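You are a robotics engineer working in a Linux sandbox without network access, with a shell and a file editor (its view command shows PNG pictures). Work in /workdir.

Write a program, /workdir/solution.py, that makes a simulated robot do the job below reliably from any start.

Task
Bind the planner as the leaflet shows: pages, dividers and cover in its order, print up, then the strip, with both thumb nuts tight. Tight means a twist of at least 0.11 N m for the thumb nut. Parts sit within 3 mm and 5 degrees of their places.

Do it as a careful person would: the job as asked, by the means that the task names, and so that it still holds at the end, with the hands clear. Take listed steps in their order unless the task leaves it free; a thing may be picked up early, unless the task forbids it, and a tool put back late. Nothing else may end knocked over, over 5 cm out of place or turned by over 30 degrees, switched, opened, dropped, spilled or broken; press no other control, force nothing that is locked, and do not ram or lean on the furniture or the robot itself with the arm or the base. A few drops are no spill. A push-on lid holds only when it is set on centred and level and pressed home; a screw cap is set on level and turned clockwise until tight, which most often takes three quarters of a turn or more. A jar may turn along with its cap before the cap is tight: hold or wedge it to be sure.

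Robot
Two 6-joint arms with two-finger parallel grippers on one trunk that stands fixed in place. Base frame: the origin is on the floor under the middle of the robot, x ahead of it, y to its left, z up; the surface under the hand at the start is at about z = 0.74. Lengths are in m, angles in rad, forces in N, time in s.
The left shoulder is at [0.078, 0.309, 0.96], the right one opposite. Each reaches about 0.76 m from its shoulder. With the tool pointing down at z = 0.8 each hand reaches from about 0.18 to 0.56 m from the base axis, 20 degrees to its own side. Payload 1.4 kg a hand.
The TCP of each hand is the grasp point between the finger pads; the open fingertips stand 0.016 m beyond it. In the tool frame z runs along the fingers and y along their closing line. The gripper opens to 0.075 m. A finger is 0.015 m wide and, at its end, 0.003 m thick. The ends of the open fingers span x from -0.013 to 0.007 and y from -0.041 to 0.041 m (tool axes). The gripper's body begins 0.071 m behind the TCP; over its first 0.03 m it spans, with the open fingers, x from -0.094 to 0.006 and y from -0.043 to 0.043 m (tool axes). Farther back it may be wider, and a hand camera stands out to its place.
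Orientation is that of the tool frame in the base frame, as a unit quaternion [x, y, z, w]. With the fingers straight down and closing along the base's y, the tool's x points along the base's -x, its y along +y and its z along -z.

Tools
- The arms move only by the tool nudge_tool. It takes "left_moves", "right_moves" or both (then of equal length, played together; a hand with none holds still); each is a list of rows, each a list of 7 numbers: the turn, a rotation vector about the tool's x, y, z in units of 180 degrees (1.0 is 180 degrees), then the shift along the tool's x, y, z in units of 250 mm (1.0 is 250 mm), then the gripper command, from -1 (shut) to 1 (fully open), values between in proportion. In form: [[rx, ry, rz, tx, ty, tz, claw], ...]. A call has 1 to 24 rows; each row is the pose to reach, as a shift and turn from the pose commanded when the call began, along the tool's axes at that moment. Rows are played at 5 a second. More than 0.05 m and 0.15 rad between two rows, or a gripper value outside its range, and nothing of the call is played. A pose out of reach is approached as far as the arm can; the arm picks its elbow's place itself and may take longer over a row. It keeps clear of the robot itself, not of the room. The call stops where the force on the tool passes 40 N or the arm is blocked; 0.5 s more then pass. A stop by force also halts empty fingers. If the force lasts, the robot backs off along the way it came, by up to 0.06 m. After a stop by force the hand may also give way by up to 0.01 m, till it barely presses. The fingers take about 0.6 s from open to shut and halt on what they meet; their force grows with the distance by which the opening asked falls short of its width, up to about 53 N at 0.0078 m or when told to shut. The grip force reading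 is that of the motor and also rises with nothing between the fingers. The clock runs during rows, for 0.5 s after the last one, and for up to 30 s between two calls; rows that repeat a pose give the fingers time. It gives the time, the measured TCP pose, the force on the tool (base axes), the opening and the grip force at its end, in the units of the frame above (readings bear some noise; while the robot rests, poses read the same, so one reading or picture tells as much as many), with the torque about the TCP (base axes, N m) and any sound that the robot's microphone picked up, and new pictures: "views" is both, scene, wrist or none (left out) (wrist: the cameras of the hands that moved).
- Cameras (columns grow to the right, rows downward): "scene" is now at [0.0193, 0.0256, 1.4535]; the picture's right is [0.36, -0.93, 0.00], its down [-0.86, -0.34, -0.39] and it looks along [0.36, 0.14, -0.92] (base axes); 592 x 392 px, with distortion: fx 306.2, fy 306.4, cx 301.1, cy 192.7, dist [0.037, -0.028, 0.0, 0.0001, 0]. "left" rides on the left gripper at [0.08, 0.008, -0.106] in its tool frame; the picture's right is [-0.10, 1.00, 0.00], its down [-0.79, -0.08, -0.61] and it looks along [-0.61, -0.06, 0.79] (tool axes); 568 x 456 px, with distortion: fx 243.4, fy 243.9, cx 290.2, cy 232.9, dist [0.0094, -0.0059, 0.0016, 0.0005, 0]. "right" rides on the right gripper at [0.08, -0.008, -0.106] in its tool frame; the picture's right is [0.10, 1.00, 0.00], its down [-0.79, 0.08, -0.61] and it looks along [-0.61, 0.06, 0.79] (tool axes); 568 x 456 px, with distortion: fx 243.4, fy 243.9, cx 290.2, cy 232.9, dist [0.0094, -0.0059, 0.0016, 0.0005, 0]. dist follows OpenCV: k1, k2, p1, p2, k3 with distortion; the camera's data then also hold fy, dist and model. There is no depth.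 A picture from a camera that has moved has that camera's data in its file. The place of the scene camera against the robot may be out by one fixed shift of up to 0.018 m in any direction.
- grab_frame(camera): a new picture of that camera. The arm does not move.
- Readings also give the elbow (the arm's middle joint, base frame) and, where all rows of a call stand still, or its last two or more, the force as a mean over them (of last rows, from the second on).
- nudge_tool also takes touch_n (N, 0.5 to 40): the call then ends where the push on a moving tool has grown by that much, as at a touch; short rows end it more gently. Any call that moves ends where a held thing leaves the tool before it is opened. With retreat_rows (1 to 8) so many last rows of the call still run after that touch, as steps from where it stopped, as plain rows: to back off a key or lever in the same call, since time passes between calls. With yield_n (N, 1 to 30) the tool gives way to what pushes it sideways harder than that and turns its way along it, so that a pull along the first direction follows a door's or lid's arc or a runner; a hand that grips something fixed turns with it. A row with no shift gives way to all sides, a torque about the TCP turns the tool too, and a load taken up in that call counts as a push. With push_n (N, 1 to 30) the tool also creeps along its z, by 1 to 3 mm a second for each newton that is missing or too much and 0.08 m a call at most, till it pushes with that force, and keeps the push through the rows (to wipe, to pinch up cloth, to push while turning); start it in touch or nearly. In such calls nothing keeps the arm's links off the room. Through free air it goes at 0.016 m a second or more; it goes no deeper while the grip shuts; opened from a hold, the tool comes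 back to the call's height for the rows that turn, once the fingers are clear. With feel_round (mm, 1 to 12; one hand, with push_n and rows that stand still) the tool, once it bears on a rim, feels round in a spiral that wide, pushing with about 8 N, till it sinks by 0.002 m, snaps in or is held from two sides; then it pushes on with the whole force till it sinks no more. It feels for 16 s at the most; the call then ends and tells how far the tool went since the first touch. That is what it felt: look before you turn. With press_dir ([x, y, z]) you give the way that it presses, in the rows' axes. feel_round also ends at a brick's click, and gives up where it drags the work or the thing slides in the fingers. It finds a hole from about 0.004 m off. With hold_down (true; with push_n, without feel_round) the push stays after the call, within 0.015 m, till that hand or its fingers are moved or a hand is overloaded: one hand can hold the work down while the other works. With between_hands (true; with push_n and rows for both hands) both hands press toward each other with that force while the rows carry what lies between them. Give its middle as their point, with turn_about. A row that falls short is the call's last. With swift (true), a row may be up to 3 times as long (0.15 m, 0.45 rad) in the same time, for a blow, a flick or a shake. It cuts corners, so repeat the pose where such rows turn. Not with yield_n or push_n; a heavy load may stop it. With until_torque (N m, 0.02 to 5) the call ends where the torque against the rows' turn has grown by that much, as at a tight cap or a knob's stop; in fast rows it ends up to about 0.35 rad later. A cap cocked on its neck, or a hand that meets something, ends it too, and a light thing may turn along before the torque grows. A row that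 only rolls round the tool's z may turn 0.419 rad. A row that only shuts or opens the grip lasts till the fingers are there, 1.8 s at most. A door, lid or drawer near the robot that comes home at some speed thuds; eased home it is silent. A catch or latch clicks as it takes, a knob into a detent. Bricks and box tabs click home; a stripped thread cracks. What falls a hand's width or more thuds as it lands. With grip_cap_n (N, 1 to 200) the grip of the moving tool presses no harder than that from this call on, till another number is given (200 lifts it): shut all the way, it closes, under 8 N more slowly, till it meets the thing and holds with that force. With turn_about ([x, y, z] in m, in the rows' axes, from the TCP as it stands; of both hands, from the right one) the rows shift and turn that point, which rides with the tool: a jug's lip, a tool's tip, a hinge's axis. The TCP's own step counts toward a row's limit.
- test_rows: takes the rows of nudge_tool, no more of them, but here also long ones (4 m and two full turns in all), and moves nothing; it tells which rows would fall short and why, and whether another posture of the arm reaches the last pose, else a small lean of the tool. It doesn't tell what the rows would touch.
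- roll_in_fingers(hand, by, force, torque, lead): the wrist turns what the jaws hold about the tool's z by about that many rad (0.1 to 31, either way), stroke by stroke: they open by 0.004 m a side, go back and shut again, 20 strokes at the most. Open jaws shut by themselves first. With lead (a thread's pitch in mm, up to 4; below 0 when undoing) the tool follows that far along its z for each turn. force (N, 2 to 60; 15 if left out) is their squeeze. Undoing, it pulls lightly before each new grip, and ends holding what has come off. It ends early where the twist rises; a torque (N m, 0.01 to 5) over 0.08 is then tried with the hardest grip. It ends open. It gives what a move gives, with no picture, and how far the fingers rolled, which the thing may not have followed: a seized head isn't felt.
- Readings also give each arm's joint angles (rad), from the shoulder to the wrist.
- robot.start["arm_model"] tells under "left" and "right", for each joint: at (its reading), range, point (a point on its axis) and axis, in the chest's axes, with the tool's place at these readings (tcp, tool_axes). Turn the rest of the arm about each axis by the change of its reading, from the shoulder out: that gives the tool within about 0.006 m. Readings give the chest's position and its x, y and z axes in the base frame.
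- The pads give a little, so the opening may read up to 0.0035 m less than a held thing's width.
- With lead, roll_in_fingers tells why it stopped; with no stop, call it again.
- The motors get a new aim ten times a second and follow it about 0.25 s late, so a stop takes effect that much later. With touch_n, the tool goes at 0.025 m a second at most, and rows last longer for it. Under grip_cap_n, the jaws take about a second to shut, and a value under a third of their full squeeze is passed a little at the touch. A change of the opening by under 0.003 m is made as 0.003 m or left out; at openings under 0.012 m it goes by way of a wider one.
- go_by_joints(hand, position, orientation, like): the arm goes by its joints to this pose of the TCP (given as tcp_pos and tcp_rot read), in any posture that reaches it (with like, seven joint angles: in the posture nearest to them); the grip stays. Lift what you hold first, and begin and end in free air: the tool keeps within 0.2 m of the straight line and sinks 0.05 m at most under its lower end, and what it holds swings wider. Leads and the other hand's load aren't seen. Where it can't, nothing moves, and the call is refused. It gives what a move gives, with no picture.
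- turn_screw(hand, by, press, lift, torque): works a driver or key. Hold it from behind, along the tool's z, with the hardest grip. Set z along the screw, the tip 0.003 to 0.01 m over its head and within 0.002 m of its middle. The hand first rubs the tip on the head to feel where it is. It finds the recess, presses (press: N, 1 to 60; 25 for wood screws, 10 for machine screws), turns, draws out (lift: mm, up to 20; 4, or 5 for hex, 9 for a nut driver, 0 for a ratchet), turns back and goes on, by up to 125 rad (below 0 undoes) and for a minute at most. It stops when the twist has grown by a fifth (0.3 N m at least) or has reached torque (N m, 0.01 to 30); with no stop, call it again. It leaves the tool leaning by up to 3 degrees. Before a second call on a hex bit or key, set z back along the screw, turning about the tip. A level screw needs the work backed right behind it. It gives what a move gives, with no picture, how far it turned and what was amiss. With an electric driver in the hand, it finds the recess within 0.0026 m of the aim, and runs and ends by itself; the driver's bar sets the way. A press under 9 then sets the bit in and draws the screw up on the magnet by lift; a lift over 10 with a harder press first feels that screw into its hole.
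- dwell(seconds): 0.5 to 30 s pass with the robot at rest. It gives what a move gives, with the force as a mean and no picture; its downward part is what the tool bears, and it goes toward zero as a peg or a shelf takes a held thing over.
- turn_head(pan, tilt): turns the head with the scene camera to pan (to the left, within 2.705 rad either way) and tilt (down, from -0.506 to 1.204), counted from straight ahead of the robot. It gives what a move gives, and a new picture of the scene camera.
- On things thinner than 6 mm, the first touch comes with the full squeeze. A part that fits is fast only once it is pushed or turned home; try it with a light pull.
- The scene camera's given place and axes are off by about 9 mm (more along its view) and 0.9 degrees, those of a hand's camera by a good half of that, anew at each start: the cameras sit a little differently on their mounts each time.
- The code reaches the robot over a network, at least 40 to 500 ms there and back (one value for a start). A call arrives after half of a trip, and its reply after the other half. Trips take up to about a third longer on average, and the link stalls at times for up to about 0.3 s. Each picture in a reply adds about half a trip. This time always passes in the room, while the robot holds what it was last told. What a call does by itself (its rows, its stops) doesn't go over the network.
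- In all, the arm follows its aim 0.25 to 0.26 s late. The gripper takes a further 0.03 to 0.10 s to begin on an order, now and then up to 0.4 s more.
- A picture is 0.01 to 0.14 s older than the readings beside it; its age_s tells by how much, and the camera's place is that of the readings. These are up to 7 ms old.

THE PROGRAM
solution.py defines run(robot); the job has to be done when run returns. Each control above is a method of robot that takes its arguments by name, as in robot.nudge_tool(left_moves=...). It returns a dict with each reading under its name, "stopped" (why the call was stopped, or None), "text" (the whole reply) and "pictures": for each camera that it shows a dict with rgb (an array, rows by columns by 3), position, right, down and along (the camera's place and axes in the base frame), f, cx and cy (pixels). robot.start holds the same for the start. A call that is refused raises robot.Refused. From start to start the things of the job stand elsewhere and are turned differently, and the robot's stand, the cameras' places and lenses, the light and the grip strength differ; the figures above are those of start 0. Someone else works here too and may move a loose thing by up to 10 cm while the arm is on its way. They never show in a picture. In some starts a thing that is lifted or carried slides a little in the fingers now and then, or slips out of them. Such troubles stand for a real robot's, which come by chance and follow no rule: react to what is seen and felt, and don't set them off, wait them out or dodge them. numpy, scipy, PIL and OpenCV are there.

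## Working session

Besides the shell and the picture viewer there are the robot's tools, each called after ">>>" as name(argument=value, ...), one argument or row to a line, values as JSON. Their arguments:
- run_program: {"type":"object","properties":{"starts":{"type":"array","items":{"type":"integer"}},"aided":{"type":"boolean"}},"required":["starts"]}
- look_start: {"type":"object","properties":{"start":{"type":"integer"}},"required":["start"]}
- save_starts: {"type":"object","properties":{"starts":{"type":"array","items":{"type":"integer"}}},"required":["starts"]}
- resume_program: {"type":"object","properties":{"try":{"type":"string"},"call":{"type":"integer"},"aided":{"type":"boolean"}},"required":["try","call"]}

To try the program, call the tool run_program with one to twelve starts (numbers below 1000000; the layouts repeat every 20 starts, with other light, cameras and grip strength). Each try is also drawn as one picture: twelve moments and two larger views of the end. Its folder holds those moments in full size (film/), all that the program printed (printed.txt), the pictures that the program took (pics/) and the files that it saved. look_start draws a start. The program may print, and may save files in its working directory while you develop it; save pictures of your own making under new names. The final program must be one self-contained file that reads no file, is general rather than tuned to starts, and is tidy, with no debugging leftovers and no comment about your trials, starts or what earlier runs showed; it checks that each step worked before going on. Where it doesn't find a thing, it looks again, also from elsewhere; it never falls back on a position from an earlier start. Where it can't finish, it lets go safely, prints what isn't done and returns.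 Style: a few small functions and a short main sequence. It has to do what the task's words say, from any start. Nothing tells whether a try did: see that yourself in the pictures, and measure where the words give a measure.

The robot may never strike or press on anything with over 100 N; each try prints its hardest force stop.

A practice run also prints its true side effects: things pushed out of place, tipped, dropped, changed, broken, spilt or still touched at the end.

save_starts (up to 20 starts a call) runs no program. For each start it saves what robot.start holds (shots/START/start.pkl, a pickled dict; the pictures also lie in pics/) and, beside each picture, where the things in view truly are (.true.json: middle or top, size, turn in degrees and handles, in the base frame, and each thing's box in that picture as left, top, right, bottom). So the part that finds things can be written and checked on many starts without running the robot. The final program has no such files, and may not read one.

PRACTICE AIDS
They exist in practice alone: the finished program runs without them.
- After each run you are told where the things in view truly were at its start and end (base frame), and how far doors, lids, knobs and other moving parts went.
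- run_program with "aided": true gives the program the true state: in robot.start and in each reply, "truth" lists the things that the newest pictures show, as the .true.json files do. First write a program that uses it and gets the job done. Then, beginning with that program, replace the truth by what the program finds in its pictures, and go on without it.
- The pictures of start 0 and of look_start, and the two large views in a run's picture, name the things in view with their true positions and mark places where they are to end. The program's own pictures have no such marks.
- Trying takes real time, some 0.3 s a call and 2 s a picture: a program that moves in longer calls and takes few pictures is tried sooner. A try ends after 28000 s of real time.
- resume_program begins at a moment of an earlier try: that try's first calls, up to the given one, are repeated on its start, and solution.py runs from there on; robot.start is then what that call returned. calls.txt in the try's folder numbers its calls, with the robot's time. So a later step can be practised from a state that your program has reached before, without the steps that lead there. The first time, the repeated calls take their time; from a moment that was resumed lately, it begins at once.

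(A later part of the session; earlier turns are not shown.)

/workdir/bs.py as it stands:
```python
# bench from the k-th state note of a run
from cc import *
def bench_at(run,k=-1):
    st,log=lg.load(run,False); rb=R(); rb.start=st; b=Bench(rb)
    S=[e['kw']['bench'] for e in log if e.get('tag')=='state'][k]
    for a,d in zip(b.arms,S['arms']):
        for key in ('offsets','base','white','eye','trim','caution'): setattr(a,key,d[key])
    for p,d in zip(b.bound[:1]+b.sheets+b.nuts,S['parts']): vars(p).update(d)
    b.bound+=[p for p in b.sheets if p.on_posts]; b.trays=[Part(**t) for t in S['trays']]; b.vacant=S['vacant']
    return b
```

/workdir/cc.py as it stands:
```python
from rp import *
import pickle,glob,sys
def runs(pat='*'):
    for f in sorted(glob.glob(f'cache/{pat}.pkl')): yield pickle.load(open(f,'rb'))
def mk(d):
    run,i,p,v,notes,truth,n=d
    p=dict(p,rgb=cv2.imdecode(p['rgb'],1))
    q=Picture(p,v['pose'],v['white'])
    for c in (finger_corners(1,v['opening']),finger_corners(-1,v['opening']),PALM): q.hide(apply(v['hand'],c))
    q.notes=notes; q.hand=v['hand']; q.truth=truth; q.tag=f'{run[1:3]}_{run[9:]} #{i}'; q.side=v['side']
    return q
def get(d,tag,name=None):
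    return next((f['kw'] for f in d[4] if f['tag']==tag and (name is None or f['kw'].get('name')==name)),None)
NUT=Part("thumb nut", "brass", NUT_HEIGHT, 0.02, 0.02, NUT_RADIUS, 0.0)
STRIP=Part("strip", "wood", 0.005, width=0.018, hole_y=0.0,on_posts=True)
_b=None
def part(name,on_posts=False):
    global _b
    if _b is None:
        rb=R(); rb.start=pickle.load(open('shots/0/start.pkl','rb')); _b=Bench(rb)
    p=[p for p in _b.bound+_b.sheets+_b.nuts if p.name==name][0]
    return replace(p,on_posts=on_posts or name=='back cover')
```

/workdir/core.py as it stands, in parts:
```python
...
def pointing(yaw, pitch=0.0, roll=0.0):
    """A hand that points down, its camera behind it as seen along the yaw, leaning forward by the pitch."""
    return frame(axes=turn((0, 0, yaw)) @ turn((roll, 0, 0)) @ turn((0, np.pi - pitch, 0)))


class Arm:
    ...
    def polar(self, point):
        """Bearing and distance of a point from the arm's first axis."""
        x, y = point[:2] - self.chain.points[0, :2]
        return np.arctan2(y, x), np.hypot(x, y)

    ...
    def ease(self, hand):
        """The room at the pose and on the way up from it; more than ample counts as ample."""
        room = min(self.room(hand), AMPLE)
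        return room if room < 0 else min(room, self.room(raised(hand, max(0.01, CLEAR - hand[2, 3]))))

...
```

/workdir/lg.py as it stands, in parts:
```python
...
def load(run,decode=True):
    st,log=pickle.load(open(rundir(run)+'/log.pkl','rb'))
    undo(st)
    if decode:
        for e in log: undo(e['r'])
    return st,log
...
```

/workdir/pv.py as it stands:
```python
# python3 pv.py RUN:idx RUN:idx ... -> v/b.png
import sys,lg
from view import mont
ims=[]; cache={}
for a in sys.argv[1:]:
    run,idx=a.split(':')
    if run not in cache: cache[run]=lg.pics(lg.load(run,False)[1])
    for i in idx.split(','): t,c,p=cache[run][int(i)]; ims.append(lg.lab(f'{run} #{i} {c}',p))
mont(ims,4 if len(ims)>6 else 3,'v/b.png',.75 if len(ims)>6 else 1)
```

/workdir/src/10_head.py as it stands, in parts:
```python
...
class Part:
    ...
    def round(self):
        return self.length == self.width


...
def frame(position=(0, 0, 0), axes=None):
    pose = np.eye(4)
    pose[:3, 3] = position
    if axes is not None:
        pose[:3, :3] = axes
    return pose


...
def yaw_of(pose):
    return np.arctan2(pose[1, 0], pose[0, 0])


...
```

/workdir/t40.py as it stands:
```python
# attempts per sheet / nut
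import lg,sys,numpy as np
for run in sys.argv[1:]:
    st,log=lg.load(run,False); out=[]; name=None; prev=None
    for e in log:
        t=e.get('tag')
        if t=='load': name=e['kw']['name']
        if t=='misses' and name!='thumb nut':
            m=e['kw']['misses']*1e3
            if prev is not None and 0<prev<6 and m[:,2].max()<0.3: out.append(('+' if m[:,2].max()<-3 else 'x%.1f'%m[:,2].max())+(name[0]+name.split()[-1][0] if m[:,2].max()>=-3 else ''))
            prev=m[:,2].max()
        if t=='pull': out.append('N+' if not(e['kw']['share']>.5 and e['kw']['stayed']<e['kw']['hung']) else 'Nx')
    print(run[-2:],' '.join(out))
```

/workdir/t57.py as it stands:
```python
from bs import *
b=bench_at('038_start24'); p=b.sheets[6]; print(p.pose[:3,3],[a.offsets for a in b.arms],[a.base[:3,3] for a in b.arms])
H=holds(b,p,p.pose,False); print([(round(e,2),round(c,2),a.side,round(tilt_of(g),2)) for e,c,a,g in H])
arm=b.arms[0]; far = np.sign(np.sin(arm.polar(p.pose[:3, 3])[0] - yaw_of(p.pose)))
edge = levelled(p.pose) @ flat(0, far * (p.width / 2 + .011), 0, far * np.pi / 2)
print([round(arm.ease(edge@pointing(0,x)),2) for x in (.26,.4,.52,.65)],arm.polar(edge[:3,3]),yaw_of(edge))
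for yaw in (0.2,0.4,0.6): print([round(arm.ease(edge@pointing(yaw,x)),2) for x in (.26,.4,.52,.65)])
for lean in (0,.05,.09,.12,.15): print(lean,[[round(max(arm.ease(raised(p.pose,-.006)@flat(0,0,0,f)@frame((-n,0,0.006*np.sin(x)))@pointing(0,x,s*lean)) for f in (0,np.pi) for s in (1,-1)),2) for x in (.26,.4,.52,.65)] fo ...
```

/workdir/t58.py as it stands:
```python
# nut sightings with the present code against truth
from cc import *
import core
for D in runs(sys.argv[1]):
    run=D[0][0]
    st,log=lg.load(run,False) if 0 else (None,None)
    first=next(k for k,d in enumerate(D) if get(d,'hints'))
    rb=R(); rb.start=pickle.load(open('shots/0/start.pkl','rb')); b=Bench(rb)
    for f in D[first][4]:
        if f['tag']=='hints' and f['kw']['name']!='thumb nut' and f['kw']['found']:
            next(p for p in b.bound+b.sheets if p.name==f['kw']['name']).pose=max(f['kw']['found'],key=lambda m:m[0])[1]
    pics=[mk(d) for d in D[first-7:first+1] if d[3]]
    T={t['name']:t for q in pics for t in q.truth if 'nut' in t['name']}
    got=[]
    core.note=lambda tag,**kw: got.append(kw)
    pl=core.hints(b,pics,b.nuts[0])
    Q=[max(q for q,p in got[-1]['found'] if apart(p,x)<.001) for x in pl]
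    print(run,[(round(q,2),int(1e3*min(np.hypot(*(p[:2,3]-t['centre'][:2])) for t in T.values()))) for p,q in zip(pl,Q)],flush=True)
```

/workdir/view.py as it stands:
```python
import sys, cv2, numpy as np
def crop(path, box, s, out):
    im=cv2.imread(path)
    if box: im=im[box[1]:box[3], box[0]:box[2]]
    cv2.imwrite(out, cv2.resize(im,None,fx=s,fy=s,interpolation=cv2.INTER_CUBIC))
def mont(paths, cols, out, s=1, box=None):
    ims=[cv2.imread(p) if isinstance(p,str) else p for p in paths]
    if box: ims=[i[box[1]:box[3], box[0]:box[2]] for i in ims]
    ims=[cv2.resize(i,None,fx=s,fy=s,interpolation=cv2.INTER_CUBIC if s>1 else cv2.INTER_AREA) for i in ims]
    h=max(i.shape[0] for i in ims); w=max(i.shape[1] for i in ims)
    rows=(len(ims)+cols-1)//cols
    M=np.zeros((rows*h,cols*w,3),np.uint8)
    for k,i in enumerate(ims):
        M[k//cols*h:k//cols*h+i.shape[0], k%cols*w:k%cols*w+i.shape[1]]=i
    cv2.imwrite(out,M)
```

```bash
cd /workdir; sed -i "s/T={t\['name'\]:t for q in pics for t in q.truth if 'nut' in t\['name'\]}/T=dict(enumerate(t for q in pics for t in q.truth if 'nut' in t['name']))/" t58.py; cat >> t57.py <<'EOF'
print('yaw',yaw_of(p.pose), arm.polar(p.pose[:3,3]))
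for off in (-.06,-.04,-.02,0,.02,.04,.06):
    print(off,[round(arm.ease(edge@frame((0,off,0))@pointing(0,x)),2) for x in (.26,.4,.52,.65,.75)], [round(arm.ease(edge@frame((-.04,off,0))@pointing(0,x)),2) for x in (.26,.4,.52,.65,.75)])
EOF
python3 t57.py; python3 t58.py '038*'; python3 pv.py 038_start24:-3,-1 2>&1 | tail -2; ls runs/038_start24
```

```text
[0.612 0.545 0.756] [array([ 0.   ,  0.008, -0.004, -0.059,  0.021,  0.01 ]), array([ 0.   ,  0.009,  0.003,  0.017, -0.039,  0.012])] [array([-0.013, -0.009,  0.002]), array([ 0.009, -0.003, -0.   ])]
[]
[np.float64(-0.07), np.float64(-0.07), np.float64(-0.07), np.float64(-0.07)] (np.float64(0.3857388920562143), np.float64(0.6370581256278366)) -0.13171636863317523
[np.float64(-0.07), np.float64(-0.07), np.float64(-0.07), np.float64(-0.07)]
[np.float64(-0.07), np.float64(-0.07), np.float64(-0.07), np.float64(-0.07)]
[np.float64(-0.07), np.float64(-0.07), np.float64(-0.07), np.float64(-0.07)]
0 [[np.float64(-0.07), np.float64(-0.07), np.float64(-0.07), np.float64(-0.07)], [np.float64(-0.07), np.float64(-0.07), np.float64(-0.07), np.float64(-0.07)]]
0.05 [[np.float64(-0.07), np.float64(-0.07), np.float64(-0.07), np.float64(-0.07)], [np.float64(-0.07), np.float64(-0.07), np.float64(-0.07), np.float64(-0.01)]]
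0.09 [[np.float64(-0.07), np.float64(-0.07), np.float64(-0.07), np.float64(-0.07)], [np.float64(-0.07), np.float64(-0.07), np.float64(-0.07), np.float64(0.04)]]
0.12 [[np.float64(-0.07), np.float64(-0.07), np.float64(-0.07), np.float64(0.07)], [np.float64(-0.07), np.float64(-0.07), np.float64(-0.07), np.float64(0.13)]]
0.15 [[np.float64(-0.07), np.float64(-0.07), np.float64(-0.07), np.float64(0.14)], [np.float64(-0.07), np.float64(-0.07), np.float64(0.05), np.float64(0.18)]]
yaw -1.7025126954280718 (np.float64(0.41771288614885677), np.float64(0.6034724240744934))
-0.06 [np.float64(-0.07), np.float64(-0.07), np.float64(-0.07), np.float64(0.16), 0.25] [np.float64(-0.07), np.float64(-0.07), np.float64(0.19), 0.25, 0.25]
-0.04 [np.float64(-0.07), np.float64(-0.07), np.float64(-0.07), np.float64(0.04), np.float64(0.24)] [np.float64(-0.07), np.float64(-0.07), np.float64(0.1), 0.25, 0.25]
-0.02 [np.float64(-0.07), np.float64(-0.07), np.float64(-0.07), np.float64(-0.07), np.float64(0.16)] [np.float64(-0.07), np.float64(-0.07), np.float64(-0.07), np.float64(0.24), 0.25]
0 [np.float64(-0.07), np.float64(-0.07), np.float64(-0.07), np.float64(-0.07), np.float64(0.02)] [np.float64(-0.07), np.float64(-0.07), np.float64(-0.07), np.float64(0.15), 0.25]
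0.02 [np.float64(-0.07), np.float64(-0.07), np.float64(-0.07), np.float64(-0.07), np.float64(-0.07)] [np.float64(-0.07), np.float64(-0.07), np.float64(-0.07), np.float64(-0.04), np.float64(0.21)]
0.04 [np.float64(-0.07), np.float64(-0.07), np.float64(-0.07), np.float64(-0.07), np.float64(-0.07)] [np.float64(-0.07), np.float64(-0.07), np.float64(-0.07), np.float64(-0.07), np.float64(0.09)]
0.06 [np.float64(-0.07), np.float64(-0.07), np.float64(-0.07), np.float64(-0.07), np.float64(-0.07)] [np.float64(-0.07), np.float64(-0.07), np.float64(-0.07), np.float64(-0.07), np.float64(-0.07)]
038_start20 [(1.0, 6), (0.88, 10), (np.float64(0.36), 95)]
038_start21 [(0.92, 6), (np.float64(0.91), 10)]
038_start22 [(1.0, 15), (0.86, 16)]
038_start23 [(0.92, 0), (0.71, 1)]
038_start24 [(0.89, 13), (0.75, 10), (np.float64(0.44), 180)]
038_start25 [(1.0, 3), (0.98, 4)]
038_start26 [(1.0, 6), (0.97, 6)]
038_start28 [(1.0, 6), (1.0, 5)]
038_start30 [(1.0, 8), (1.0, 6)]
038_start33 [(1.0, 13), (0.88, 10)]
038_start34 [(1.0, 5), (np.float64(0.96), 7)]
038_start39 [(0.93, 4), (np.float64(0.79), 2)]
calls.txt
film
film.png
log.pkl
pics
printed.txt
solution.py
```

```bash
cd /workdir; cat tr.py; python3 tr.py 038_start23 0 9999 grasp trouble gripped inspect | tail -62 | cut -c1-170; cat runs/038_start23/printed.txt | tail -12
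```

```text
# trace of a run: python3 tr.py RUN [from_call [to_call]] [tags]
import sys,lg,numpy as np
from core import *
np.set_printoptions(precision=1, suppress=True, linewidth=200)
def P(p): return '(%.0f %.0f %.1f %.0fd)'%(p[0,3]*1e3,p[1,3]*1e3,(p[2,3]-.74)*1e3,np.degrees(yaw_of(p)))
def fmt(k,v):
    if k in('bench','eye','hand'): return ''
    if isinstance(v,np.ndarray): return f'{k}='+(P(v) if v.shape==(4,4) else ' '.join('%.1f'%x for x in v.ravel()*1e3))
    if isinstance(v,list): return f'{k}='+' '.join(P(x) if isinstance(x,np.ndarray) else '%.2f'%x[0] if isinstance(x,tuple) else str(x) for x in v[:4])
    if isinstance(v,(float,np.floating)): return f'{k}=%.3g'%v
    return f'{v}' if k in('name','side') else f'{k}={v}'
def trace(run,a=0,b=10**6,tags=None):
    st,log=lg.load(run,False); n=0; npic=0
    for e in log:
        if e['call']!='note':
            n+=1; r=e['r']; npic+=len(r.get('pictures') or {})
            if a<=n<=b and 'torque' not in (r.get('stopped') or '') and (r.get('stopped') or e.get('refused') or 'out of reach' in r.get('text','') or e['call'] not in('nudge_tool','grab_frame','go_by_joints')):
                print(n,e['call'],'!!',r.get('stopped'),e.get('refused',''),r.get('text','')[:200].replace('\n',' '))
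        elif a<=n<=b and (e['tag'] in tags if tags else e['tag'] not in('cal',)):
            extra=''
            if e['tag'] in('twist','seton'):
                i=next(k for k,f in enumerate(log) if f is e)
                T=next((f['r']['truth'] for f in (log[i:] if e['tag']=='twist' else log[i::-1]) if f['r'].get('pictures') and f['r'].get('truth')),[])
                S=[t for t in T if t['name']=='binding strip']
                extra=' || '+' '.join('%s z%.0f rel %.0f'%(t['centre'][:2],t['foot_top_z'][0]*1e3,(t['yaw']-S[0]['yaw'])%360) for t in T if 'nut' in t['name'] and t['centre'][2]>.77 and S)+(' strip %.0f'%S[0]['yaw'] if S else '')
            print(f'{n}#{npic-1}',e['tag'],' '.join(fmt(k,v) for k,v in e['kw'].items())+extra)
if __name__=='__main__':
    nums=[int(x) for x in sys.argv[2:] if x.isdigit()]; tags=[x for x in sys.argv[2:] if not x.isdigit()]
    trace(sys.argv[1],*nums,tags=tags)
99#43 grasp back cover miss=-1.8 0.7 -3.8 depth=0.0055
100#43 gripped back cover opening=0.0554
107#44 inspect back cover right hint=(419 70 4.3 0d) found=(417 71 5.9 -0d)
111#45 inspect green pages left hint=(462 371 19.0 3d) found=(463 369 20.3 3d)
122#50 grasp green pages miss=-0.2 -0.1 -8.9 depth=0.009
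124#50 gripped green pages opening=0.0557
146#58 inspect green divider right hint=(444 -261 14.1 0d) found=(443 -262 14.1 0d)
158#63 grasp green divider miss=0.5 -1.1 -6.1 depth=0.006
160#63 gripped green divider opening=0.0552
191#74 inspect yellow pages left hint=(469 280 20.4 3d) found=(468 280 20.3 3d)
202#79 grasp yellow pages miss=-0.4 -0.2 -8.4 depth=0.009
203#79 gripped yellow pages opening=0.0554
221#86 inspect yellow divider right hint=(441 -84 14.1 0d) found=(442 -85 15.5 0d)
232#91 grasp yellow divider miss=-0.1 0.3 -5.7 depth=0.006
234#91 gripped yellow divider opening=0.0552
250#97 inspect pink pages left hint=(459 458 21.1 3d) found=(458 458 21.0 3d)
262#102 grasp pink pages miss=0.1 0.7 -9.0 depth=0.009
264#102 gripped pink pages opening=0.0554
289#111 inspect pink divider right hint=(444 -173 13.7 0d) found=(443 -174 14.7 0d)
301#116 grasp pink divider miss=-1.7 -1.4 -7.0 depth=0.006
303#116 gripped pink divider opening=0.0554
329#125 inspect front cover left hint=(614 376 14.0 -87d) found=(614 378 15.3 -87d)
337#128 inspect front cover left hint=(613 377 15.4 -87d) found=(594 377 15.3 -87d)
345#131 inspect front cover left hint=(593 377 15.4 -87d) found=(567 373 12.4 -87d)
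357#136 grasp front cover miss=1.3 0.2 -2.3 depth=0.006
359#137 grasp front cover miss=1.4 0.2 -2.2 depth=0.006
360#137 gripped front cover opening=0.0552
376#143 inspect strip right hint=(597 -223 17.2 91d) found=(597 -223 18.1 90d)
382#146 grasp strip miss=-0.0 2.7 -4.7 depth=0.006
383#146 gripped strip opening=0.0174
390#147 inspect strip right hint=(441 -263 17.0 0d) found=(441 -261 17.5 0d)
402#152 grasp strip miss=-0.1 0.9 -6.5 depth=0.006
404#152 gripped strip opening=0.0174
431#162 inspect thumb nut right hint=(403 -14 15.4 -0d) found=(401 -15 16.4 -0d)
439#165 grasp thumb nut miss=-0.4 0.9 -15.1 depth=0.0175
441#166 grasp thumb nut miss=-0.4 1.0 -14.8 depth=0.0175
442#166 gripped thumb nut opening=0.0187
449#167 inspect thumb nut left hint=(419 160 13.5 0d) found=(418 160 15.6 -0d)
460#172 grasp thumb nut miss=-1.6 0.2 -12.8 depth=0.0175
462#173 grasp thumb nut miss=-1.6 0.4 -12.6 depth=0.0175
463#173 gripped thumb nut opening=0.0189
484#179 inspect thumb nut right hint=(596 -15 16.5 -0d) found=(594 -16 15.6 0d)
490#182 grasp thumb nut miss=4.8 2.5 -3.7 depth=0.0175
493#183 grasp thumb nut miss=4.9 0.9 -3.3 depth=0.0175
496#184 grasp thumb nut miss=5.5 3.0 -3.6 depth=0.0175
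499#185 grasp thumb nut miss=2.1 1.5 -3.8 depth=0.0175
501#186 grasp thumb nut miss=7.3 3.9 -3.5 depth=0.0175
502#186 trouble could not get the fingers round the thumb nut
506#187 inspect thumb nut right hint=(591 -18 14.4 0d) found=(594 -16 16.8 -0d)
512#190 grasp thumb nut miss=4.8 -1.7 -6.4 depth=0.0175
515#191 grasp thumb nut miss=4.2 -2.3 -6.3 depth=0.0175
518#192 grasp thumb nut miss=4.5 3.6 -4.0 depth=0.0175
521#193 grasp thumb nut miss=4.2 -1.1 -6.4 depth=0.0175
524#194 grasp thumb nut miss=6.5 4.7 -3.4 depth=0.0175
525#194 trouble could not get the fingers round the thumb nut
529#195 inspect thumb nut right hint=(591 -17 13.8 -0d) found=
550#204 inspect thumb nut left hint=(386 116 16.3 0d) found=
553#205 inspect thumb nut right hint=(595 -18 14.9 -0d) found=
556#206 inspect thumb nut left hint=(370 55 16.7 -0d) found=
577#215 inspect thumb nut left hint=(371 111 16.9 -0d) found=
581#216 inspect thumb nut right hint=(595 -13 15.6 -0d) found=
604#225 inspect thumb nut left hint=(399 118 16.1 -0d) found=
Trying again: could not get the fingers round the thumb nut.
Trying again: could not get the fingers round the thumb nut.
Giving up: the thumb nut was not found.
Not done: thumb nut, thumb nut.
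calls 605 cpu 198
```

```bash
cd /workdir; rm -f v/b.png; python3 pv.py 038_start23:179,182,190 2>&1 | tail -2; cat t56.py; python3 t56.py 2>&1 | tail -24
```

```text
from t13 import *
for s in range(20):
    b=bench_of(s); o=''
    T=[t for c in ('scene','left','right') for t in json.load(open(f'shots/{s}/pics/000_{c}.true.json'))['things'] if 'tray' in t['name']]
    for p in b.sheets: p.on_posts=True
    b.bound[0].pose=flat(.1,.9,.74,0)
    for n in b.nuts:
        d=min((beyond(t,t.pose,n.pose[:3,3]) for t in b.trays),key=abs)
        H=holds(b,n,n.pose,False); e,c,a,g=H[0]
        o+=' | d%4.0f r%.2f %s ease %.2f crowd %.2f pitch %.2f n%3d'%(d*1e3,min(x.polar(n.pose[:3,3])[1] for x in b.arms),a.side[0],e,crowding(b,n,raised(n.pose,-.0175)@g),tilt_of(g),len(H))
    print('%2d'%s,o,' nn %.0f'%(1e3*apart(*[n.pose for n in b.nuts])) if len(b.nuts)>1 else '', max([np.hypot(*(min(b.trays,key=lambda x:np.hypot(*(x.pose[:2,3]-t['centre'][:2]))).pose[:2,3]-t['centre'][:2])) for t in T]).round(3))
 0  | d  22 r0.37 r ease 0.25 crowd 0.00 pitch 0.00 n137 | d -30 r0.46 r ease 0.25 crowd 0.00 pitch 0.00 n 96  nn 173 0.003
 1  | d -39 r0.53 r ease 0.25 crowd 0.00 pitch 0.40 n 39 | d  27 r0.39 l ease 0.25 crowd 0.00 pitch 0.00 n151  nn 183 0.004
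 2  | d -28 r0.52 r ease 0.25 crowd 0.02 pitch 0.15 n 52 | d  13 r0.53 r ease 0.25 crowd 0.00 pitch 0.55 n 45  nn 52 0.004
 3  | d  17 r0.44 r ease 0.25 crowd 0.00 pitch 0.00 n143 | d  16 r0.60 r ease 0.18 crowd 0.06 pitch 0.55 n  5  nn 191 0.004
 4  | d  66 r0.49 r ease 0.25 crowd 0.00 pitch 0.00 n 60 | d -15 r0.53 l ease 0.25 crowd 0.04 pitch 0.55 n 29  nn 333 0.001
 5  | d -34 r0.56 r ease 0.25 crowd 0.00 pitch 0.55 n 23 | d -18 r0.53 l ease 0.25 crowd 0.00 pitch 0.55 n 44  nn 44 0.004
 6  | d -22 r0.60 r ease 0.20 crowd 0.04 pitch 0.55 n 10 | d -19 r0.52 l ease 0.25 crowd 0.00 pitch 0.40 n 63  nn 85 0.004
 7  | d -24 r0.56 l ease 0.25 crowd 0.01 pitch 0.55 n 16 | d -14 r0.49 l ease 0.25 crowd 0.04 pitch 0.20 n 62  nn 71 0.004
 8  | d -79 r0.50 r ease 0.25 crowd 0.00 pitch 0.00 n105 | d -24 r0.55 r ease 0.25 crowd 0.01 pitch 0.40 n 32  nn 61 0.003
 9  | d  25 r0.36 r ease 0.25 crowd 0.00 pitch 0.00 n 77 | d -41 r0.49 r ease 0.25 crowd 0.00 pitch 0.00 n 75  nn 271 0.004
10  | d -96 r0.42 l ease 0.25 crowd 0.00 pitch 0.00 n132 | d -27 r0.44 l ease 0.25 crowd 0.01 pitch 0.00 n 82  nn 89 0.003
11  | d  20 r0.20 r ease 0.25 crowd 0.00 pitch 0.00 n 44 | d-101 r0.38 r ease 0.25 crowd 0.00 pitch 0.00 n 90  nn 235 0.004
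12  | d -45 r0.45 l ease 0.25 crowd 0.00 pitch 0.00 n106 | d -28 r0.40 l ease 0.25 crowd 0.00 pitch 0.00 n 94  nn 68 0.004
13  | d  19 r0.46 l ease 0.25 crowd 0.00 pitch 0.00 n 74 | d -33 r0.50 l ease 0.25 crowd 0.01 pitch 0.00 n 59  nn 78 0.004
14  | d -21 r0.57 l ease 0.25 crowd 0.05 pitch 0.55 n 17 | d -35 r0.53 l ease 0.25 crowd 0.00 pitch 0.40 n 41  nn 45 0.004
15  | d  29 r0.45 l ease 0.25 crowd 0.00 pitch 0.00 n133 | d -32 r0.50 r ease 0.25 crowd 0.00 pitch 0.00 n 85  nn 83 0.004
16  | d  16 r0.53 l ease 0.19 crowd 0.00 pitch 0.15 n 26 | d -26 r0.60 r ease 0.23 crowd 0.02 pitch 0.55 n 10  nn 88 0.004
17  | d -78 r0.47 l ease 0.25 crowd 0.00 pitch 0.00 n132 | d -40 r0.51 l ease 0.25 crowd 0.00 pitch 0.15 n103  nn 43 0.004
18  | d -23 r0.55 l ease 0.25 crowd 0.10 pitch 0.55 n 32 | d -74 r0.47 r ease 0.25 crowd 0.00 pitch 0.00 n 92  nn 85 0.004
19  | d  27 r0.44 l ease 0.25 crowd 0.00 pitch 0.00 n146 | d -39 r0.50 r ease 0.25 crowd 0.00 pitch 0.00 n 64  nn 156 0.003
```

View /workdir/v/b.png

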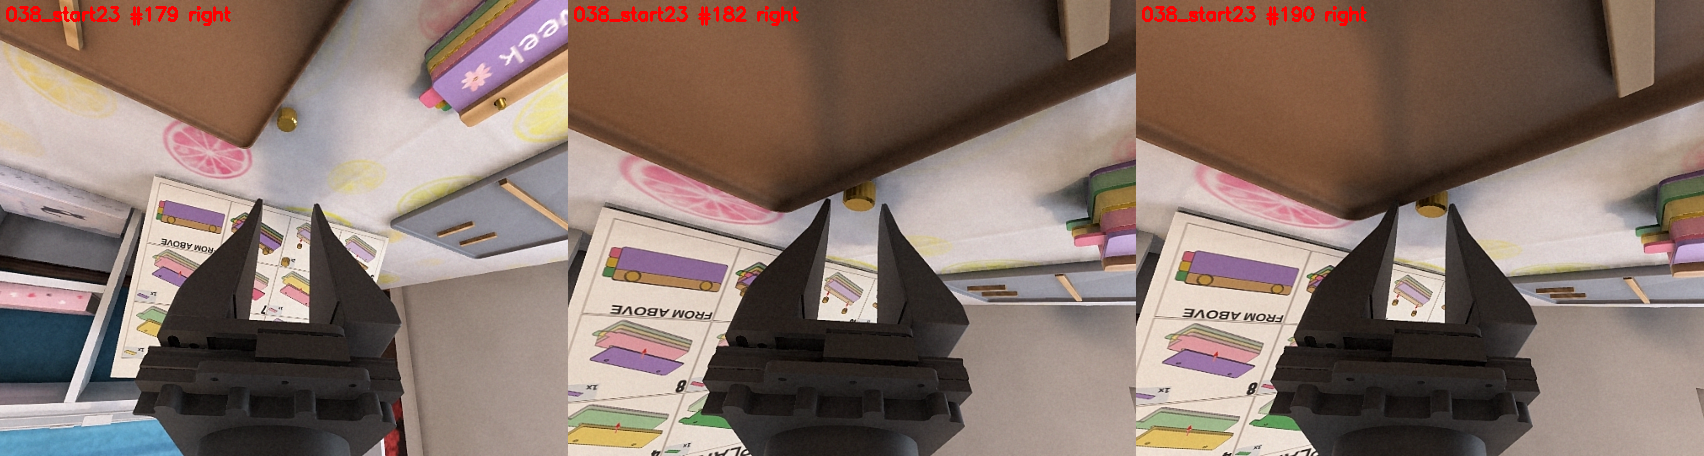

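```bash
cd /workdir; python3 t40.py $(ls runs | grep '^03[78]'); python3 t42.py 038_start22 038_start25 038_start26 038_start30 038_start33 038_start39 | cut -c1-220 | tail -20; grep -h "Trying" runs/03[78]*/printed.txt | sort | uniq -c | sort -rn
```

```text
20 x-1.7gp x-1.9gp x-2.0gp + + + + + + + + N+ N+
21 + + + + + + + + Nx Nx Nx Nx Nx Nx Nx Nx Nx Nx Nx Nx Nx Nx Nx
23 + + + + + +
24 + + +
26 + + + + + + + x-2.2ss
27 + + + + + + + + Nx N+ N+
29 + + + + + + + x0.0ss x-2.1ss + Nx N+ N+
31 + + + + + + + + Nx Nx N+ Nx N+
32 + + + + + + + + N+ Nx N+
34 + + + x-2.6yd x-2.5yd x-2.7yd x-2.3yd x-2.1yd x-2.1yd x-2.5yd x-2.4yd x-2.2yd x-2.3yd x-2.2yd x-1.9yd x-2.0yd x-2.3yd x-2.2yd x-2.5yd x-2.3yd x-2.3yd
36 + + x-0.5gd + + + + + + x-0.1ss + N+ N+
39 + + + + + + + + Nx N+
20 + + x-1.7yp x-1.7yp + x-2.4yd + + + + + + N+
21 + x-1.5gd x-1.1gd x-0.9gd
22 + x0.2gd + + + + + x-2.2fc x-2.1fc + + N+ N+
23 + x-2.5gd + + + + x0.3pd + + + N+
24 + + + + + x-2.3pd +
25 + + + + + + x-1.2fc x-1.0fc x0.3fc x-1.1fc x-1.2fc + + N+ N+
26 + + + + + + + + N+ N+
28 + + + + + + + x-2.1ss + x-0.1ss x-2.0ss + x-2.3ss x-1.8ss x-2.3ss x-2.2ss x0.0ss x-0.7ss + + N+
30 + + + + + + + x-0.0ss + N+ N+
33 + + + x-2.0yd + x-2.2pp + + + + N+ N+
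34 + x0.3gd + + x-2.3yd + + + + + N+ N+
39 + + + + + + + + N+ N+
22 F37 a1.0 STOP T-0.06 F4 n36 p0 z80 | F38 a1.0 - T0.09 F24 n50 p1 z80 | F38 a1.0 STOP T-0.13 F5 n24 p-1 z80 | F39 a1.0 STOP T-0.09 F4 n27 p-2 z80 | F39 a1.0 STOP T-0.11 F5 n13 p0 z80 | F40 a1.0 STOP T-0.11 F5 n12 p0 z8

25 F37 a1.0 - T0.18 F24 n56 p0 z80 | F38 a1.0 - T0.18 F24 n53 p1 z80 | F39 a1.0 - T0.21 F25 n45 p0 z80 | F40 a1.0 - T0.33 F25 n53 p1 z80 | F41 a1.0 - T0.21 F26 n39 p1 z80 | F42 a1.0 - T0.34 F28 n6 p23 z80 | F36 a1.0 - T0

26 F37 a1.0 - T0.08 F24 n49 p0 z80 | F38 a1.0 - T0.18 F27 n55 p0 z80 | F39 a1.0 - T0.14 F27 n36 p1 z80 | F40 a1.0 - T0.19 F28 n53 p0 z80 | F41 a1.0 - T0.13 F29 n36 p1 z80 | F42 a1.0 - T0.27 F25 n22 p8 z80 | F37 a1.0 - T0

30 F37 a1.0 - T0.14 F26 n50 p1 z80 | F38 a1.0 - T0.20 F27 n53 p0 z80 | F39 a1.0 - T0.18 F25 n53 p0 z80 | F40 a1.0 - T0.15 F31 n36 p1 z80 | F41 a1.0 - T0.15 F27 n35 p1 z80 | F42 a1.0 - T0.36 F27 n30 p1 z80 | F42 a1.0 STOP

33 F37 a1.0 STOP T0.03 F6 n55 p0 z80 | F38 a1.0 STOP T0.01 F6 n52 p1 z80 | F39 a1.0 STOP T0.00 F6 n39 p0 z80 | F40 a1.0 STOP T0.00 F5 n41 p0 z80 | F41 a1.0 STOP T-0.14 F5 n30 p1 z80 | F42 a1.0 STOP T-0.19 F3 n29 p0 z80 |

39 F37 a1.0 - T0.12 F26 n58 p0 z80 | F38 a1.0 - T0.16 F28 n46 p1 z80 | F39 a1.0 - T0.18 F24 n51 p0 z80 | F40 a1.0 - T0.17 F25 n45 p1 z80 | F41 a1.0 - T0.16 F26 n46 p0 z80 | F42 a1.0 - T0.35 F25 n14 p17 z80 | F37 a1.0 STO

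     18 Trying again: could not make out the thumb nut.
      6 Trying again: lost hold of the green divider.
      6 Trying again: could not get the yellow divider on the posts.
      5 Trying again: could not start the thumb nut on its post.
      4 Trying again: could not get the fingers round the thumb nut.
      3 Trying again: lost hold of the front cover.
      3 Trying again: could not slide the strip down the posts.
      2 Trying again: could not make out the strip.
      1 Trying again: lost hold of the strip.
      1 Trying again: lost hold of the pink divider.
      1 Trying again: lost hold of the green pages.
      1 Trying again: lost hold of the back cover.
      1 Trying again: could not seat the green divider.
      1 Trying again: could not make out the yellow divider in the hand.
      1 Trying again: could not get the strip on the posts.
      1 Trying again: could not get the green pages on the posts.
      1 Trying again: could not get the front cover on the posts.
      1 Trying again: could not get the fingers round the strip.
```

```bash
cd /workdir; cat t42.py; python3 t42.py 038_start22 038_start25 038_start26 038_start30 038_start33 038_start39 | sed 's/ a1.0//g; s/ z80//g; s/ | /|/g'
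```

```text
# strokes: turned, stop, torque, force, true rel yaw and strip yaw
import lg,sys,numpy as np
for run in sys.argv[1:]:
    st,log=lg.load(run,False); rows=[]; last=None; prev=None
    for i,e in enumerate(log):
        if e['call']=='nudge_tool' and e['kw'].get('until_torque'): last=e
        if e.get('tag')=='twist':
            s=[k[:-6] for k in last['kw'] if k.endswith('_moves')][0]; r=last['r']
            T=next((f['r']['truth'] for f in log[i:] if f['r'].get('pictures') and any(t['name']=='binding strip' for t in f['r'].get('truth') or [])),[])
            S=[t for t in T if t['name']=='binding strip']
            h=r[s+'_tcp_pos']; N=sorted([t for t in T if 'nut' in t['name']],key=lambda t:np.hypot(t['centre'][0]-h[0],t['centre'][1]-h[1]))
            if not S or not N: continue
            n=N[0]; rel=(n['yaw']-S[0]['yaw'])%360
            d=((prev[0]-rel+20)%360-20,(prev[1]-S[0]['yaw']+60)%360-60) if prev else (0,0); prev=(rel,S[0]['yaw'])
            if last['kw']['push_n']>20 or abs(d[1])>8: rows.append('%s%.0f a%.1f %s T%.2f F%.0f n%.0f p%.0f z%.0f'%('F' if last['kw']['push_n']>20 else 'r',e['kw']['turned'],e['kw']['angle'],'STOP' if 'torque' in (r['stopped'] or '') else '-',r[s+'_torque'][2],r[s+'_wrist_force'][2],d[0],d[1],n['foot_top_z'][0]*1e3-700))
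    print(run[-2:],' | '.join(rows)); print()
22 F37 STOP T-0.06 F4 n36 p0|F38 - T0.09 F24 n50 p1|F38 STOP T-0.13 F5 n24 p-1|F39 STOP T-0.09 F4 n27 p-2|F39 STOP T-0.11 F5 n13 p0|F40 STOP T-0.11 F5 n12 p0|F40 STOP T-0.13 F5 n17 p-2|F41 STOP T-0.12 F5 n18 p0|F41 STOP T-0.09 F2 n19 p-3|F41 STOP T-0.06 F5 n11 p0|F42 STOP T-0.08 F5 n31 p0|F43 STOP T-0.09 F5 n0 p0|F43 STOP T-0.10 F3 n0 p-2|F43 STOP T-0.16 F6 n1 p-1|F43 STOP T-0.07 F4 n-1 p1|F44 STOP T-0.08 F5 n0 p0|F44 STOP T-0.02 F4 n0 p-1|F44 STOP T-0.13 F6 n0 p-1|F45 STOP T-0.11 F4 n0 p0|F45 STOP T-0.13 F5 n0 p0|F45 STOP T-0.10 F3 n0 p0|F46 STOP T-0.11 F5 n0 p-1|F46 STOP T-0.10 F4 n0 p1|F37 STOP T-0.09 F4 n41 p0|F38 STOP T-0.01 F5 n50 p0|F39 STOP T-0.16 F4 n34 p0|F39 STOP T-0.20 F3 n25 p-1|F40 STOP T-0.13 F4 n30 p1|F41 STOP T-0.10 F3 n31 p0|F42 STOP T-0.13 F3 n24 p0|F42 STOP T-0.16 F4 n24 p0|F43 STOP T-0.16 F4 n22 p1|F44 STOP T-0.18 F4 n16 p0|F44 STOP T-0.09 F4 n4 p0|F45 STOP T-0.18 F3 n-1 p0|F45 STOP T-0.16 F4 n-1 p1|F46 STOP T-0.16 F4 n1 p0|F46 STOP T-0.16 F4 n0 p0

25 F37 - T0.18 F24 n56 p0|F38 - T0.18 F24 n53 p1|F39 - T0.21 F25 n45 p0|F40 - T0.33 F25 n53 p1|F41 - T0.21 F26 n39 p1|F42 - T0.34 F28 n6 p23|F36 - T0.04 F26 n56 p0|F37 - T0.13 F25 n54 p1|F38 - T0.12 F26 n53 p0|F39 - T0.23 F26 n54 p1|F40 - T0.22 F27 n52 p0|F41 - T0.30 F25 n42 p2|F42 - T0.26 F27 n43 p4 z79|F43 STOP T-0.19 F2 n18 p0 z79|F44 STOP T0.02 F4 n1 p30 z79

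26 F37 - T0.08 F24 n49 p0|F38 - T0.18 F27 n55 p0|F39 - T0.14 F27 n36 p1|F40 - T0.19 F28 n53 p0|F41 - T0.13 F29 n36 p1|F42 - T0.27 F25 n22 p8|F37 - T0.04 F27 n55 p0|F38 - T0.16 F27 n55 p1|F39 - T0.15 F26 n56 p0|F40 - T0.11 F26 n48 p1|F41 STOP T0.05 F4 n37 p1|F42 STOP T-0.17 F5 n26 p0|F43 STOP T-0.12 F4 n25 p0 z79|F43 STOP T-0.15 F3 n11 p0 z79|F44 STOP T-0.12 F2 n-1 p-2 z79|F45 STOP T-0.16 F4 n1 p0 z79|F45 STOP T-0.15 F4 n0 p0 z79|F46 STOP T-0.11 F-0 n-1 p-2 z79

30 F37 - T0.14 F26 n50 p1|F38 - T0.20 F27 n53 p0|F39 - T0.18 F25 n53 p0|F40 - T0.15 F31 n36 p1|F41 - T0.15 F27 n35 p1|F42 - T0.36 F27 n30 p1|F42 STOP T-0.13 F5 n0 p0|F43 STOP T-0.06 F4 n-1 p2|F44 STOP T-0.16 F5 n1 p5|F44 STOP T-0.08 F5 n-1 p5|F45 STOP T-0.05 F4 n0 p3|F45 STOP T-0.07 F3 n1 p2|F45 STOP T-0.18 F5 n0 p-2|F45 STOP T-0.14 F2 n-1 p-2|F46 STOP T-0.11 F4 n0 p-2|F46 STOP T-0.02 F3 n1 p2|F37 - T0.14 F27 n55 p1|F38 - T0.18 F26 n51 p1|F39 - T0.21 F27 n52 p1|F40 - T0.24 F27 n54 p1|F41 - T0.27 F27 n54 p1|F42 STOP T-0.08 F5 n34 p1 z79|F43 STOP T-0.12 F6 n15 p0 z79|F43 STOP T-0.11 F4 n-1 p1 z79|F44 STOP T-0.13 F0 n-1 p-1 z79|F45 STOP T-0.16 F5 n1 p0 z79|F45 STOP T-0.14 F5 n1 p0 z79|F46 STOP T-0.13 F3 n-1 p1 z79

33 F37 STOP T0.03 F6 n55 p0|F38 STOP T0.01 F6 n52 p1|F39 STOP T0.00 F6 n39 p0|F40 STOP T0.00 F5 n41 p0|F41 STOP T-0.14 F5 n30 p1|F42 STOP T-0.19 F3 n29 p0|F42 STOP T-0.19 F5 n15 p0|F43 STOP T-0.13 F5 n0 p0|F44 STOP T-0.14 F6 n0 p1|F45 STOP T-0.02 F7 n0 p1|F45 STOP T-0.18 F6 n0 p0|F45 STOP T-0.10 F5 n0 p1|F46 STOP T0.01 F6 n0 p1|F37 - T0.12 F27 n56 p1|F38 - T0.12 F26 n56 p0|F39 - T0.14 F27 n42 p0|F40 - T0.14 F27 n45 p1|F41 - T0.21 F27 n41 p1|F42 - T0.23 F27 n38 p1|F43 STOP T0.00 F6 n38 p2 z79|F43 STOP T-0.02 F1 n-1 p-2 z79|F44 STOP T-0.07 F0 n0 p-4 z79|F44 STOP T-0.09 F3 n1 p12 z79

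39 F37 - T0.12 F26 n58 p0|F38 - T0.16 F28 n46 p1|F39 - T0.18 F24 n51 p0|F40 - T0.17 F25 n45 p1|F41 - T0.16 F26 n46 p0|F42 - T0.35 F25 n14 p17|F37 STOP T-0.08 F5 n46 p0|F38 - T0.06 F26 n54 p0|F39 - T0.17 F27 n56 p1|F40 STOP T-0.10 F4 n40 p0|F41 STOP T-0.11 F6 n48 p0|F41 STOP T-0.10 F-1 n22 p-2|F42 STOP T-0.16 F1 n24 p-2|F43 STOP T-0.09 F0 n20 p-2 z79|F43 STOP T-0.21 F4 n0 p0 z79|F44 STOP T-0.16 F3 n0 p0 z79|F45 STOP T-0.14 F5 n1 p0 z79|F45 STOP T-0.19 F5 n-2 p-1 z79|F46 STOP T-0.17 F5 n0 p2 z79|F47 STOP T-0.17 F5 n1 p1 z79
```

```bash
cd /workdir; cat > t59.py <<'EOF'
# per attempt: misses before and after the push
import lg,sys,numpy as np,pickle
from core import *
np.set_printoptions(precision=1,suppress=True,linewidth=200)
rows=[]
for run in sys.argv[1:]:
    st,log=lg.load(run,False); prev=None; npic=-1; slip=None; last=None
    for e in log:
        t=e.get('tag')
        if e['call']!='note': npic+=len(e['r'].get('pictures') or {}); last=e
        if t=='load': name=e['kw']['name']; slip=e['kw']['slip']
        if t=='planner': mv=e['kw']['moved']
        if t=='misses' and name!='thumb nut':
            m=e['kw']['misses']*1e3; v=last['view']; side=v['side']; r=np.hypot(v['hand'][0,3]-.078,abs(v['hand'][1,3])*0+v['hand'][1,3]-(.309 if side=='left' else -.309))
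            if prev is not None and -3<prev[:,2].max()<6 and m[:,2].max()<0.4 and prev[:,2].max()-m[:,2].max()>.3 and prev[:,2].max()>0:
                ok=m[:,2].max()<-3
                rows.append((run,npic,name,ok,r,prev,m,slip,mv))
                if not ok: print(run[1:3],run[-2:],npic,name[0]+name.split()[-1][0],side[0],'r%.2f'%r,prev.ravel(),'->',m.ravel(),'slip',slip[3:]*57.3,'pl',mv[:2]*1e3)
            prev=m
pickle.dump(rows,open('o59.pkl','wb'))
ok=np.array([r[3] for r in rows]); R=np.array([r[4] for r in rows])
for a,b in ((0,.35),(.35,.42),(.42,.5),(.5,.55),(.55,.7)): s=(R>=a)&(R<b); print(a,b,s.sum(),ok[s].mean().round(2))
print('ok z',np.percentile([r[6][:,2].max() for r in rows if r[3]],[0,10,50,90,100]))
EOF
python3 t59.py $(ls runs | grep '^038') 037_start20 037_start36 037_start29
```

```text
38 20 80 yp l r0.33 [-0.2 -0.3  2.6 -0.2 -0.1  2.7] -> [ 0.1  0.2 -1.7  0.1  0.2 -2. ] slip [0.4 0.2 0. ] pl [0.1 0.2]
38 20 83 yp l r0.33 [-0.3 -0.   0.8 -0.3 -0.1  1.2] -> [-0.3  0.3 -1.7 -0.3  0.  -2.1] slip [0.2 0.3 0. ] pl [0. 0.]
38 20 98 yd l r0.32 [-0.6 -0.3  2.5 -0.6  0.1  3.2] -> [-2.2 -0.1 -2.4 -2.2  0.3 -2.8] slip [0.2 0.4 0.1] pl [0. 0.]
38 21 58 gd r r0.57 [1.2 0.  1.6 1.2 0.2 1.8] -> [ 1.  -0.1 -3.5  1.   0.2 -1.5] slip [ 0.4 -0.8  0. ] pl [-0.3  0.5]
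38 21 63 gd r r0.57 [ 0.  -0.   1.8  0.  -0.4  2.1] -> [ 0.3  0.3 -3.   0.3 -0.1 -1.1] slip [ 2.1 -0.8 -0. ] pl [-0.6  0.1]
38 21 66 gd r r0.57 [-0.   0.1  2.3 -0.   0.2  2.2] -> [ 0.9 -0.  -7.6  0.7  0.  -0.9] slip [-0.2 -3.3 -0. ] pl [-0.1  0.4]
38 21 69 gd r r0.57 [-6.6  0.8 -0.7 -6.6  1.1  1.2] -> [-3.1  1.6 -1.5 -3.1  1.6  0.3] slip [-1.   0.8  0. ] pl [-0.3 -0.1]
38 22 57 gd r r0.48 [-0.2 -1.5  1.2 -0.2 -1.7  1.2] -> [-0.5 -2.2  0.3 -0.5 -2.2  0.2] slip [-0.1  0.1 -0. ] pl [-0.   0.1]
38 22 59 gd r r0.48 [0.6 2.4 4.5 0.6 2.5 4.6] -> [-0.5 -0.4  0.2 -0.5 -0.6 -0.2] slip [0.  0.1 0. ] pl [-0.1  0.1]
38 22 121 fc l r0.32 [-0.1  0.4  2.  -0.1  0.5  2.4] -> [ 1.1  0.1 -2.8  1.1 -0.1 -2.2] slip [ 0.3 -0.1 -0.1] pl [-0.3 -0.1]
38 22 124 fc l r0.32 [ 0.  -0.2  2.1  0.  -0.1  2.4] -> [ 0.2 -0.3 -3.   0.2 -0.4 -2.1] slip [-0.1 -0.5 -0. ] pl [-0.2  0. ]
38 23 67 gd r r0.49 [ 0.3 -0.4  2.1  0.3 -0.1  2.1] -> [ 1.3 -0.3 -5.5  1.2 -0.2 -2.5] slip [-0.1 -1.6 -0.1] pl [-0.5 -0.3]
38 23 121 pd r r0.49 [0.5 1.1 3.2 0.5 1.  3.5] -> [-0.6 -0.6  0.3 -0.6 -1.   0. ] slip [ 0.2 -0.  -0. ] pl [0.1 0.2]
38 24 121 pd l r0.32 [-0.4 -0.1  3.6 -0.4 -0.2  3.2] -> [-0.4 -0.1 -2.3 -0.4 -0.2 -2.9] slip [ 0.4 -0.1 -0. ] pl [-0.2  0.2]
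38 25 120 fc l r0.36 [-0.9 -0.5  1.3 -0.9 -0.   1.4] -> [-0.4 -1.2 -1.2 -0.4 -0.1 -2.6] slip [0.1 0.5 0. ] pl [0.2 0.2]
38 25 124 fc l r0.37 [-0.8 -0.3  2.  -0.8 -0.1  2.3] -> [-0.3 -0.9 -1.  -0.3 -0.6 -1.9] slip [-0.1  0.5 -0. ] pl [ 0.1 -0.6]
38 25 128 fc l r0.36 [-0.9  0.2  2.4 -0.9  0.2  1.9] -> [ 0.8  1.7  0.3  0.8  1.8 -0.1] slip [ 0.1 -0.  -0. ] pl [-0.7 -0.6]
38 25 131 fc l r0.36 [ 1.4 -0.   1.2  1.4 -0.1  1. ] -> [ 0.9  0.  -1.1  0.9  0.1 -2.1] slip [-0.1  0.3 -0. ] pl [ 0.2 -0.2]
38 25 136 fc l r0.37 [-0.2  0.1  3.5 -0.2 -0.   3.4] -> [ 0.3 -0.9 -1.2  0.3 -0.9 -1.9] slip [0.1 0.4 0. ] pl [-0.  -0.5]
38 28 136 ss l r0.28 [-0.5 -0.   1.6 -0.5  0.3  1. ] -> [-1.5 -0.2 -2.6 -1.5  0.1 -2.1] slip [-0.  -0.4 -0.1] pl [-0.9  0.4]
38 28 152 ss l r0.28 [ 0.4 -0.4  1.9  0.4 -0.1  1.6] -> [ 0.  -0.4 -7.  -0.2  1.3 -0.1] slip [-0.1 -3.9  0.9] pl [-0.4  0. ]
38 28 155 ss l r0.28 [-0.4 -0.1  2.6 -0.4 -0.4  2.3] -> [-1.4 -0.9 -2.5 -1.4 -1.  -2. ] slip [ 0.3 -0.3 -0. ] pl [-0.   0.2]
38 28 169 ss l r0.28 [-0.4 -0.3  2.2 -0.4 -0.4  2.4] -> [-0.6 -0.9 -3.1 -0.6 -0.9 -2.3] slip [-0.3 -0.4 -0.1] pl [-0.6  0.2]
38 28 173 ss l r0.28 [-0.  -0.1  2.3 -0.  -0.2  2.1] -> [-0.4 -1.1 -2.1 -0.4 -1.4 -1.8] slip [-0.  -0.1 -0.1] pl [-0.6  0.4]
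38 28 177 ss l r0.28 [0.4 0.5 2.  0.4 0.8 2. ] -> [ 0.5 -0.5 -2.9  0.5 -0.2 -2.3] slip [ 0.2 -0.2 -0.1] pl [-0.4  0.7]
38 28 199 ss l r0.28 [-0.2  0.1  1.6 -0.2  0.2  1.2] -> [-0.9 -0.1 -2.6 -0.9  0.  -2.2] slip [-0.2 -0.4  0. ] pl [-0.3  0.4]
38 28 203 ss l r0.28 [ 0.2 -0.5  1.5  0.2 -0.7  1.5] -> [-0.4 -1.1 -2.7 -0.4 -0.8  0. ] slip [ 0.5 -1.5  0.3] pl [-0.5  0.8]
38 28 210 ss l r0.28 [ 0.8 -0.8  2.   0.8  0.1  5.2] -> [ 2.2 -0.8 -7.2  2.   1.  -0.7] slip [-1.  -1.7  0.5] pl [-1.2  0.6]
38 30 128 ss l r0.28 [ 0.1 -1.3  3.3  0.1 -1.   3. ] -> [ 0.1  1.  -0.   0.1  0.6 -0.2] slip [-0.4 -0.1  0. ] pl [-0.2 -0.1]
38 33 80 yd l r0.24 [-0.5  0.6  2.1 -0.5  1.   1.9] -> [-2.5 -0.5 -3.2 -2.5 -0.2 -2. ] slip [ 2.  -0.7 -0. ] pl [1.4 0.4]
38 33 96 pp l r0.24 [ 0.4 -0.5  2.6  0.4 -0.7  2.1] -> [ 0.4 -1.8 -2.9  0.4 -2.  -2.2] slip [ 0.8 -0.3 -0. ] pl [0.1 0.2]
38 34 66 gd r r0.54 [-0.6  0.9  3.4 -0.6  1.2  3.1] -> [-1.2 -0.4  0.3 -1.2 -0.4  0.3] slip [ 0.6 -0.1 -0. ] pl [-0.2 -0.3]
38 34 92 yd l r0.30 [ 0.2 -0.5  1.5  0.2 -0.5  1.6] -> [-0.8 -0.3 -2.3 -0.8 -0.3 -2.5] slip [1.2 0.1 0. ] pl [-0.1 -0. ]
37 20 46 gp l r0.32 [ 0.3 -0.4  2.5  0.3  0.2  2.5] -> [-0.1 -0.2 -1.7 -0.1  0.2 -2.1] slip [ 0.3  0.  -0. ] pl [0. 0.]
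37 20 50 gp l r0.32 [-0.1  0.2  1.7 -0.1  0.1  2. ] -> [-0.3  0.1 -1.9 -0.3  0.2 -2.3] slip [0.3 0.2 0.1] pl [0. 0.]
37 20 54 gp l r0.32 [-0.  -0.7  2.4 -0.  -0.5  2.4] -> [-0.6 -0.6 -2.  -0.6 -0.3 -2.4] slip [0.5 0.1 0. ] pl [0. 0.]
37 36 77 gd l r0.31 [-0.3 -0.7  2.2 -0.3 -0.4  2.3] -> [-0.6 -1.4 -1.  -0.6 -1.  -0.5] slip [ 1.2 -0.4  0.1] pl [-0.3  0.6]
37 36 179 ss r r0.57 [ 2.6 -0.4  3.4  2.6 -0.4  4.2] -> [ 4.  -1.4 -1.6  4.  -1.2 -0.1] slip [-0. -0. -0.] pl [-0.3  0.1]
37 29 139 ss r r0.46 [-0.5 -1.1  0.5 -0.5 -0.8  0.1] -> [-0.7  0.3 -0.1 -0.7  0.3  0. ] slip [-0.5 -0.2 -0. ] pl [-0.7 -0.4]
37 29 140 ss r r0.46 [-0.7  0.3 -0.1 -0.7  0.3  0. ] -> [-0.2 -0.2 -3.6 -0.2 -0.2 -2.1] slip [-0.4 -0.5 -0.1] pl [-0.8  0.3]
0 0.35 102 0.77
0.35 0.42 15 0.67
0.42 0.5 19 0.68
0.5 0.55 11 0.91
0.55 0.7 9 0.44
ok z [-10.6  -7.7  -6.6  -5.6  -3.4]
```

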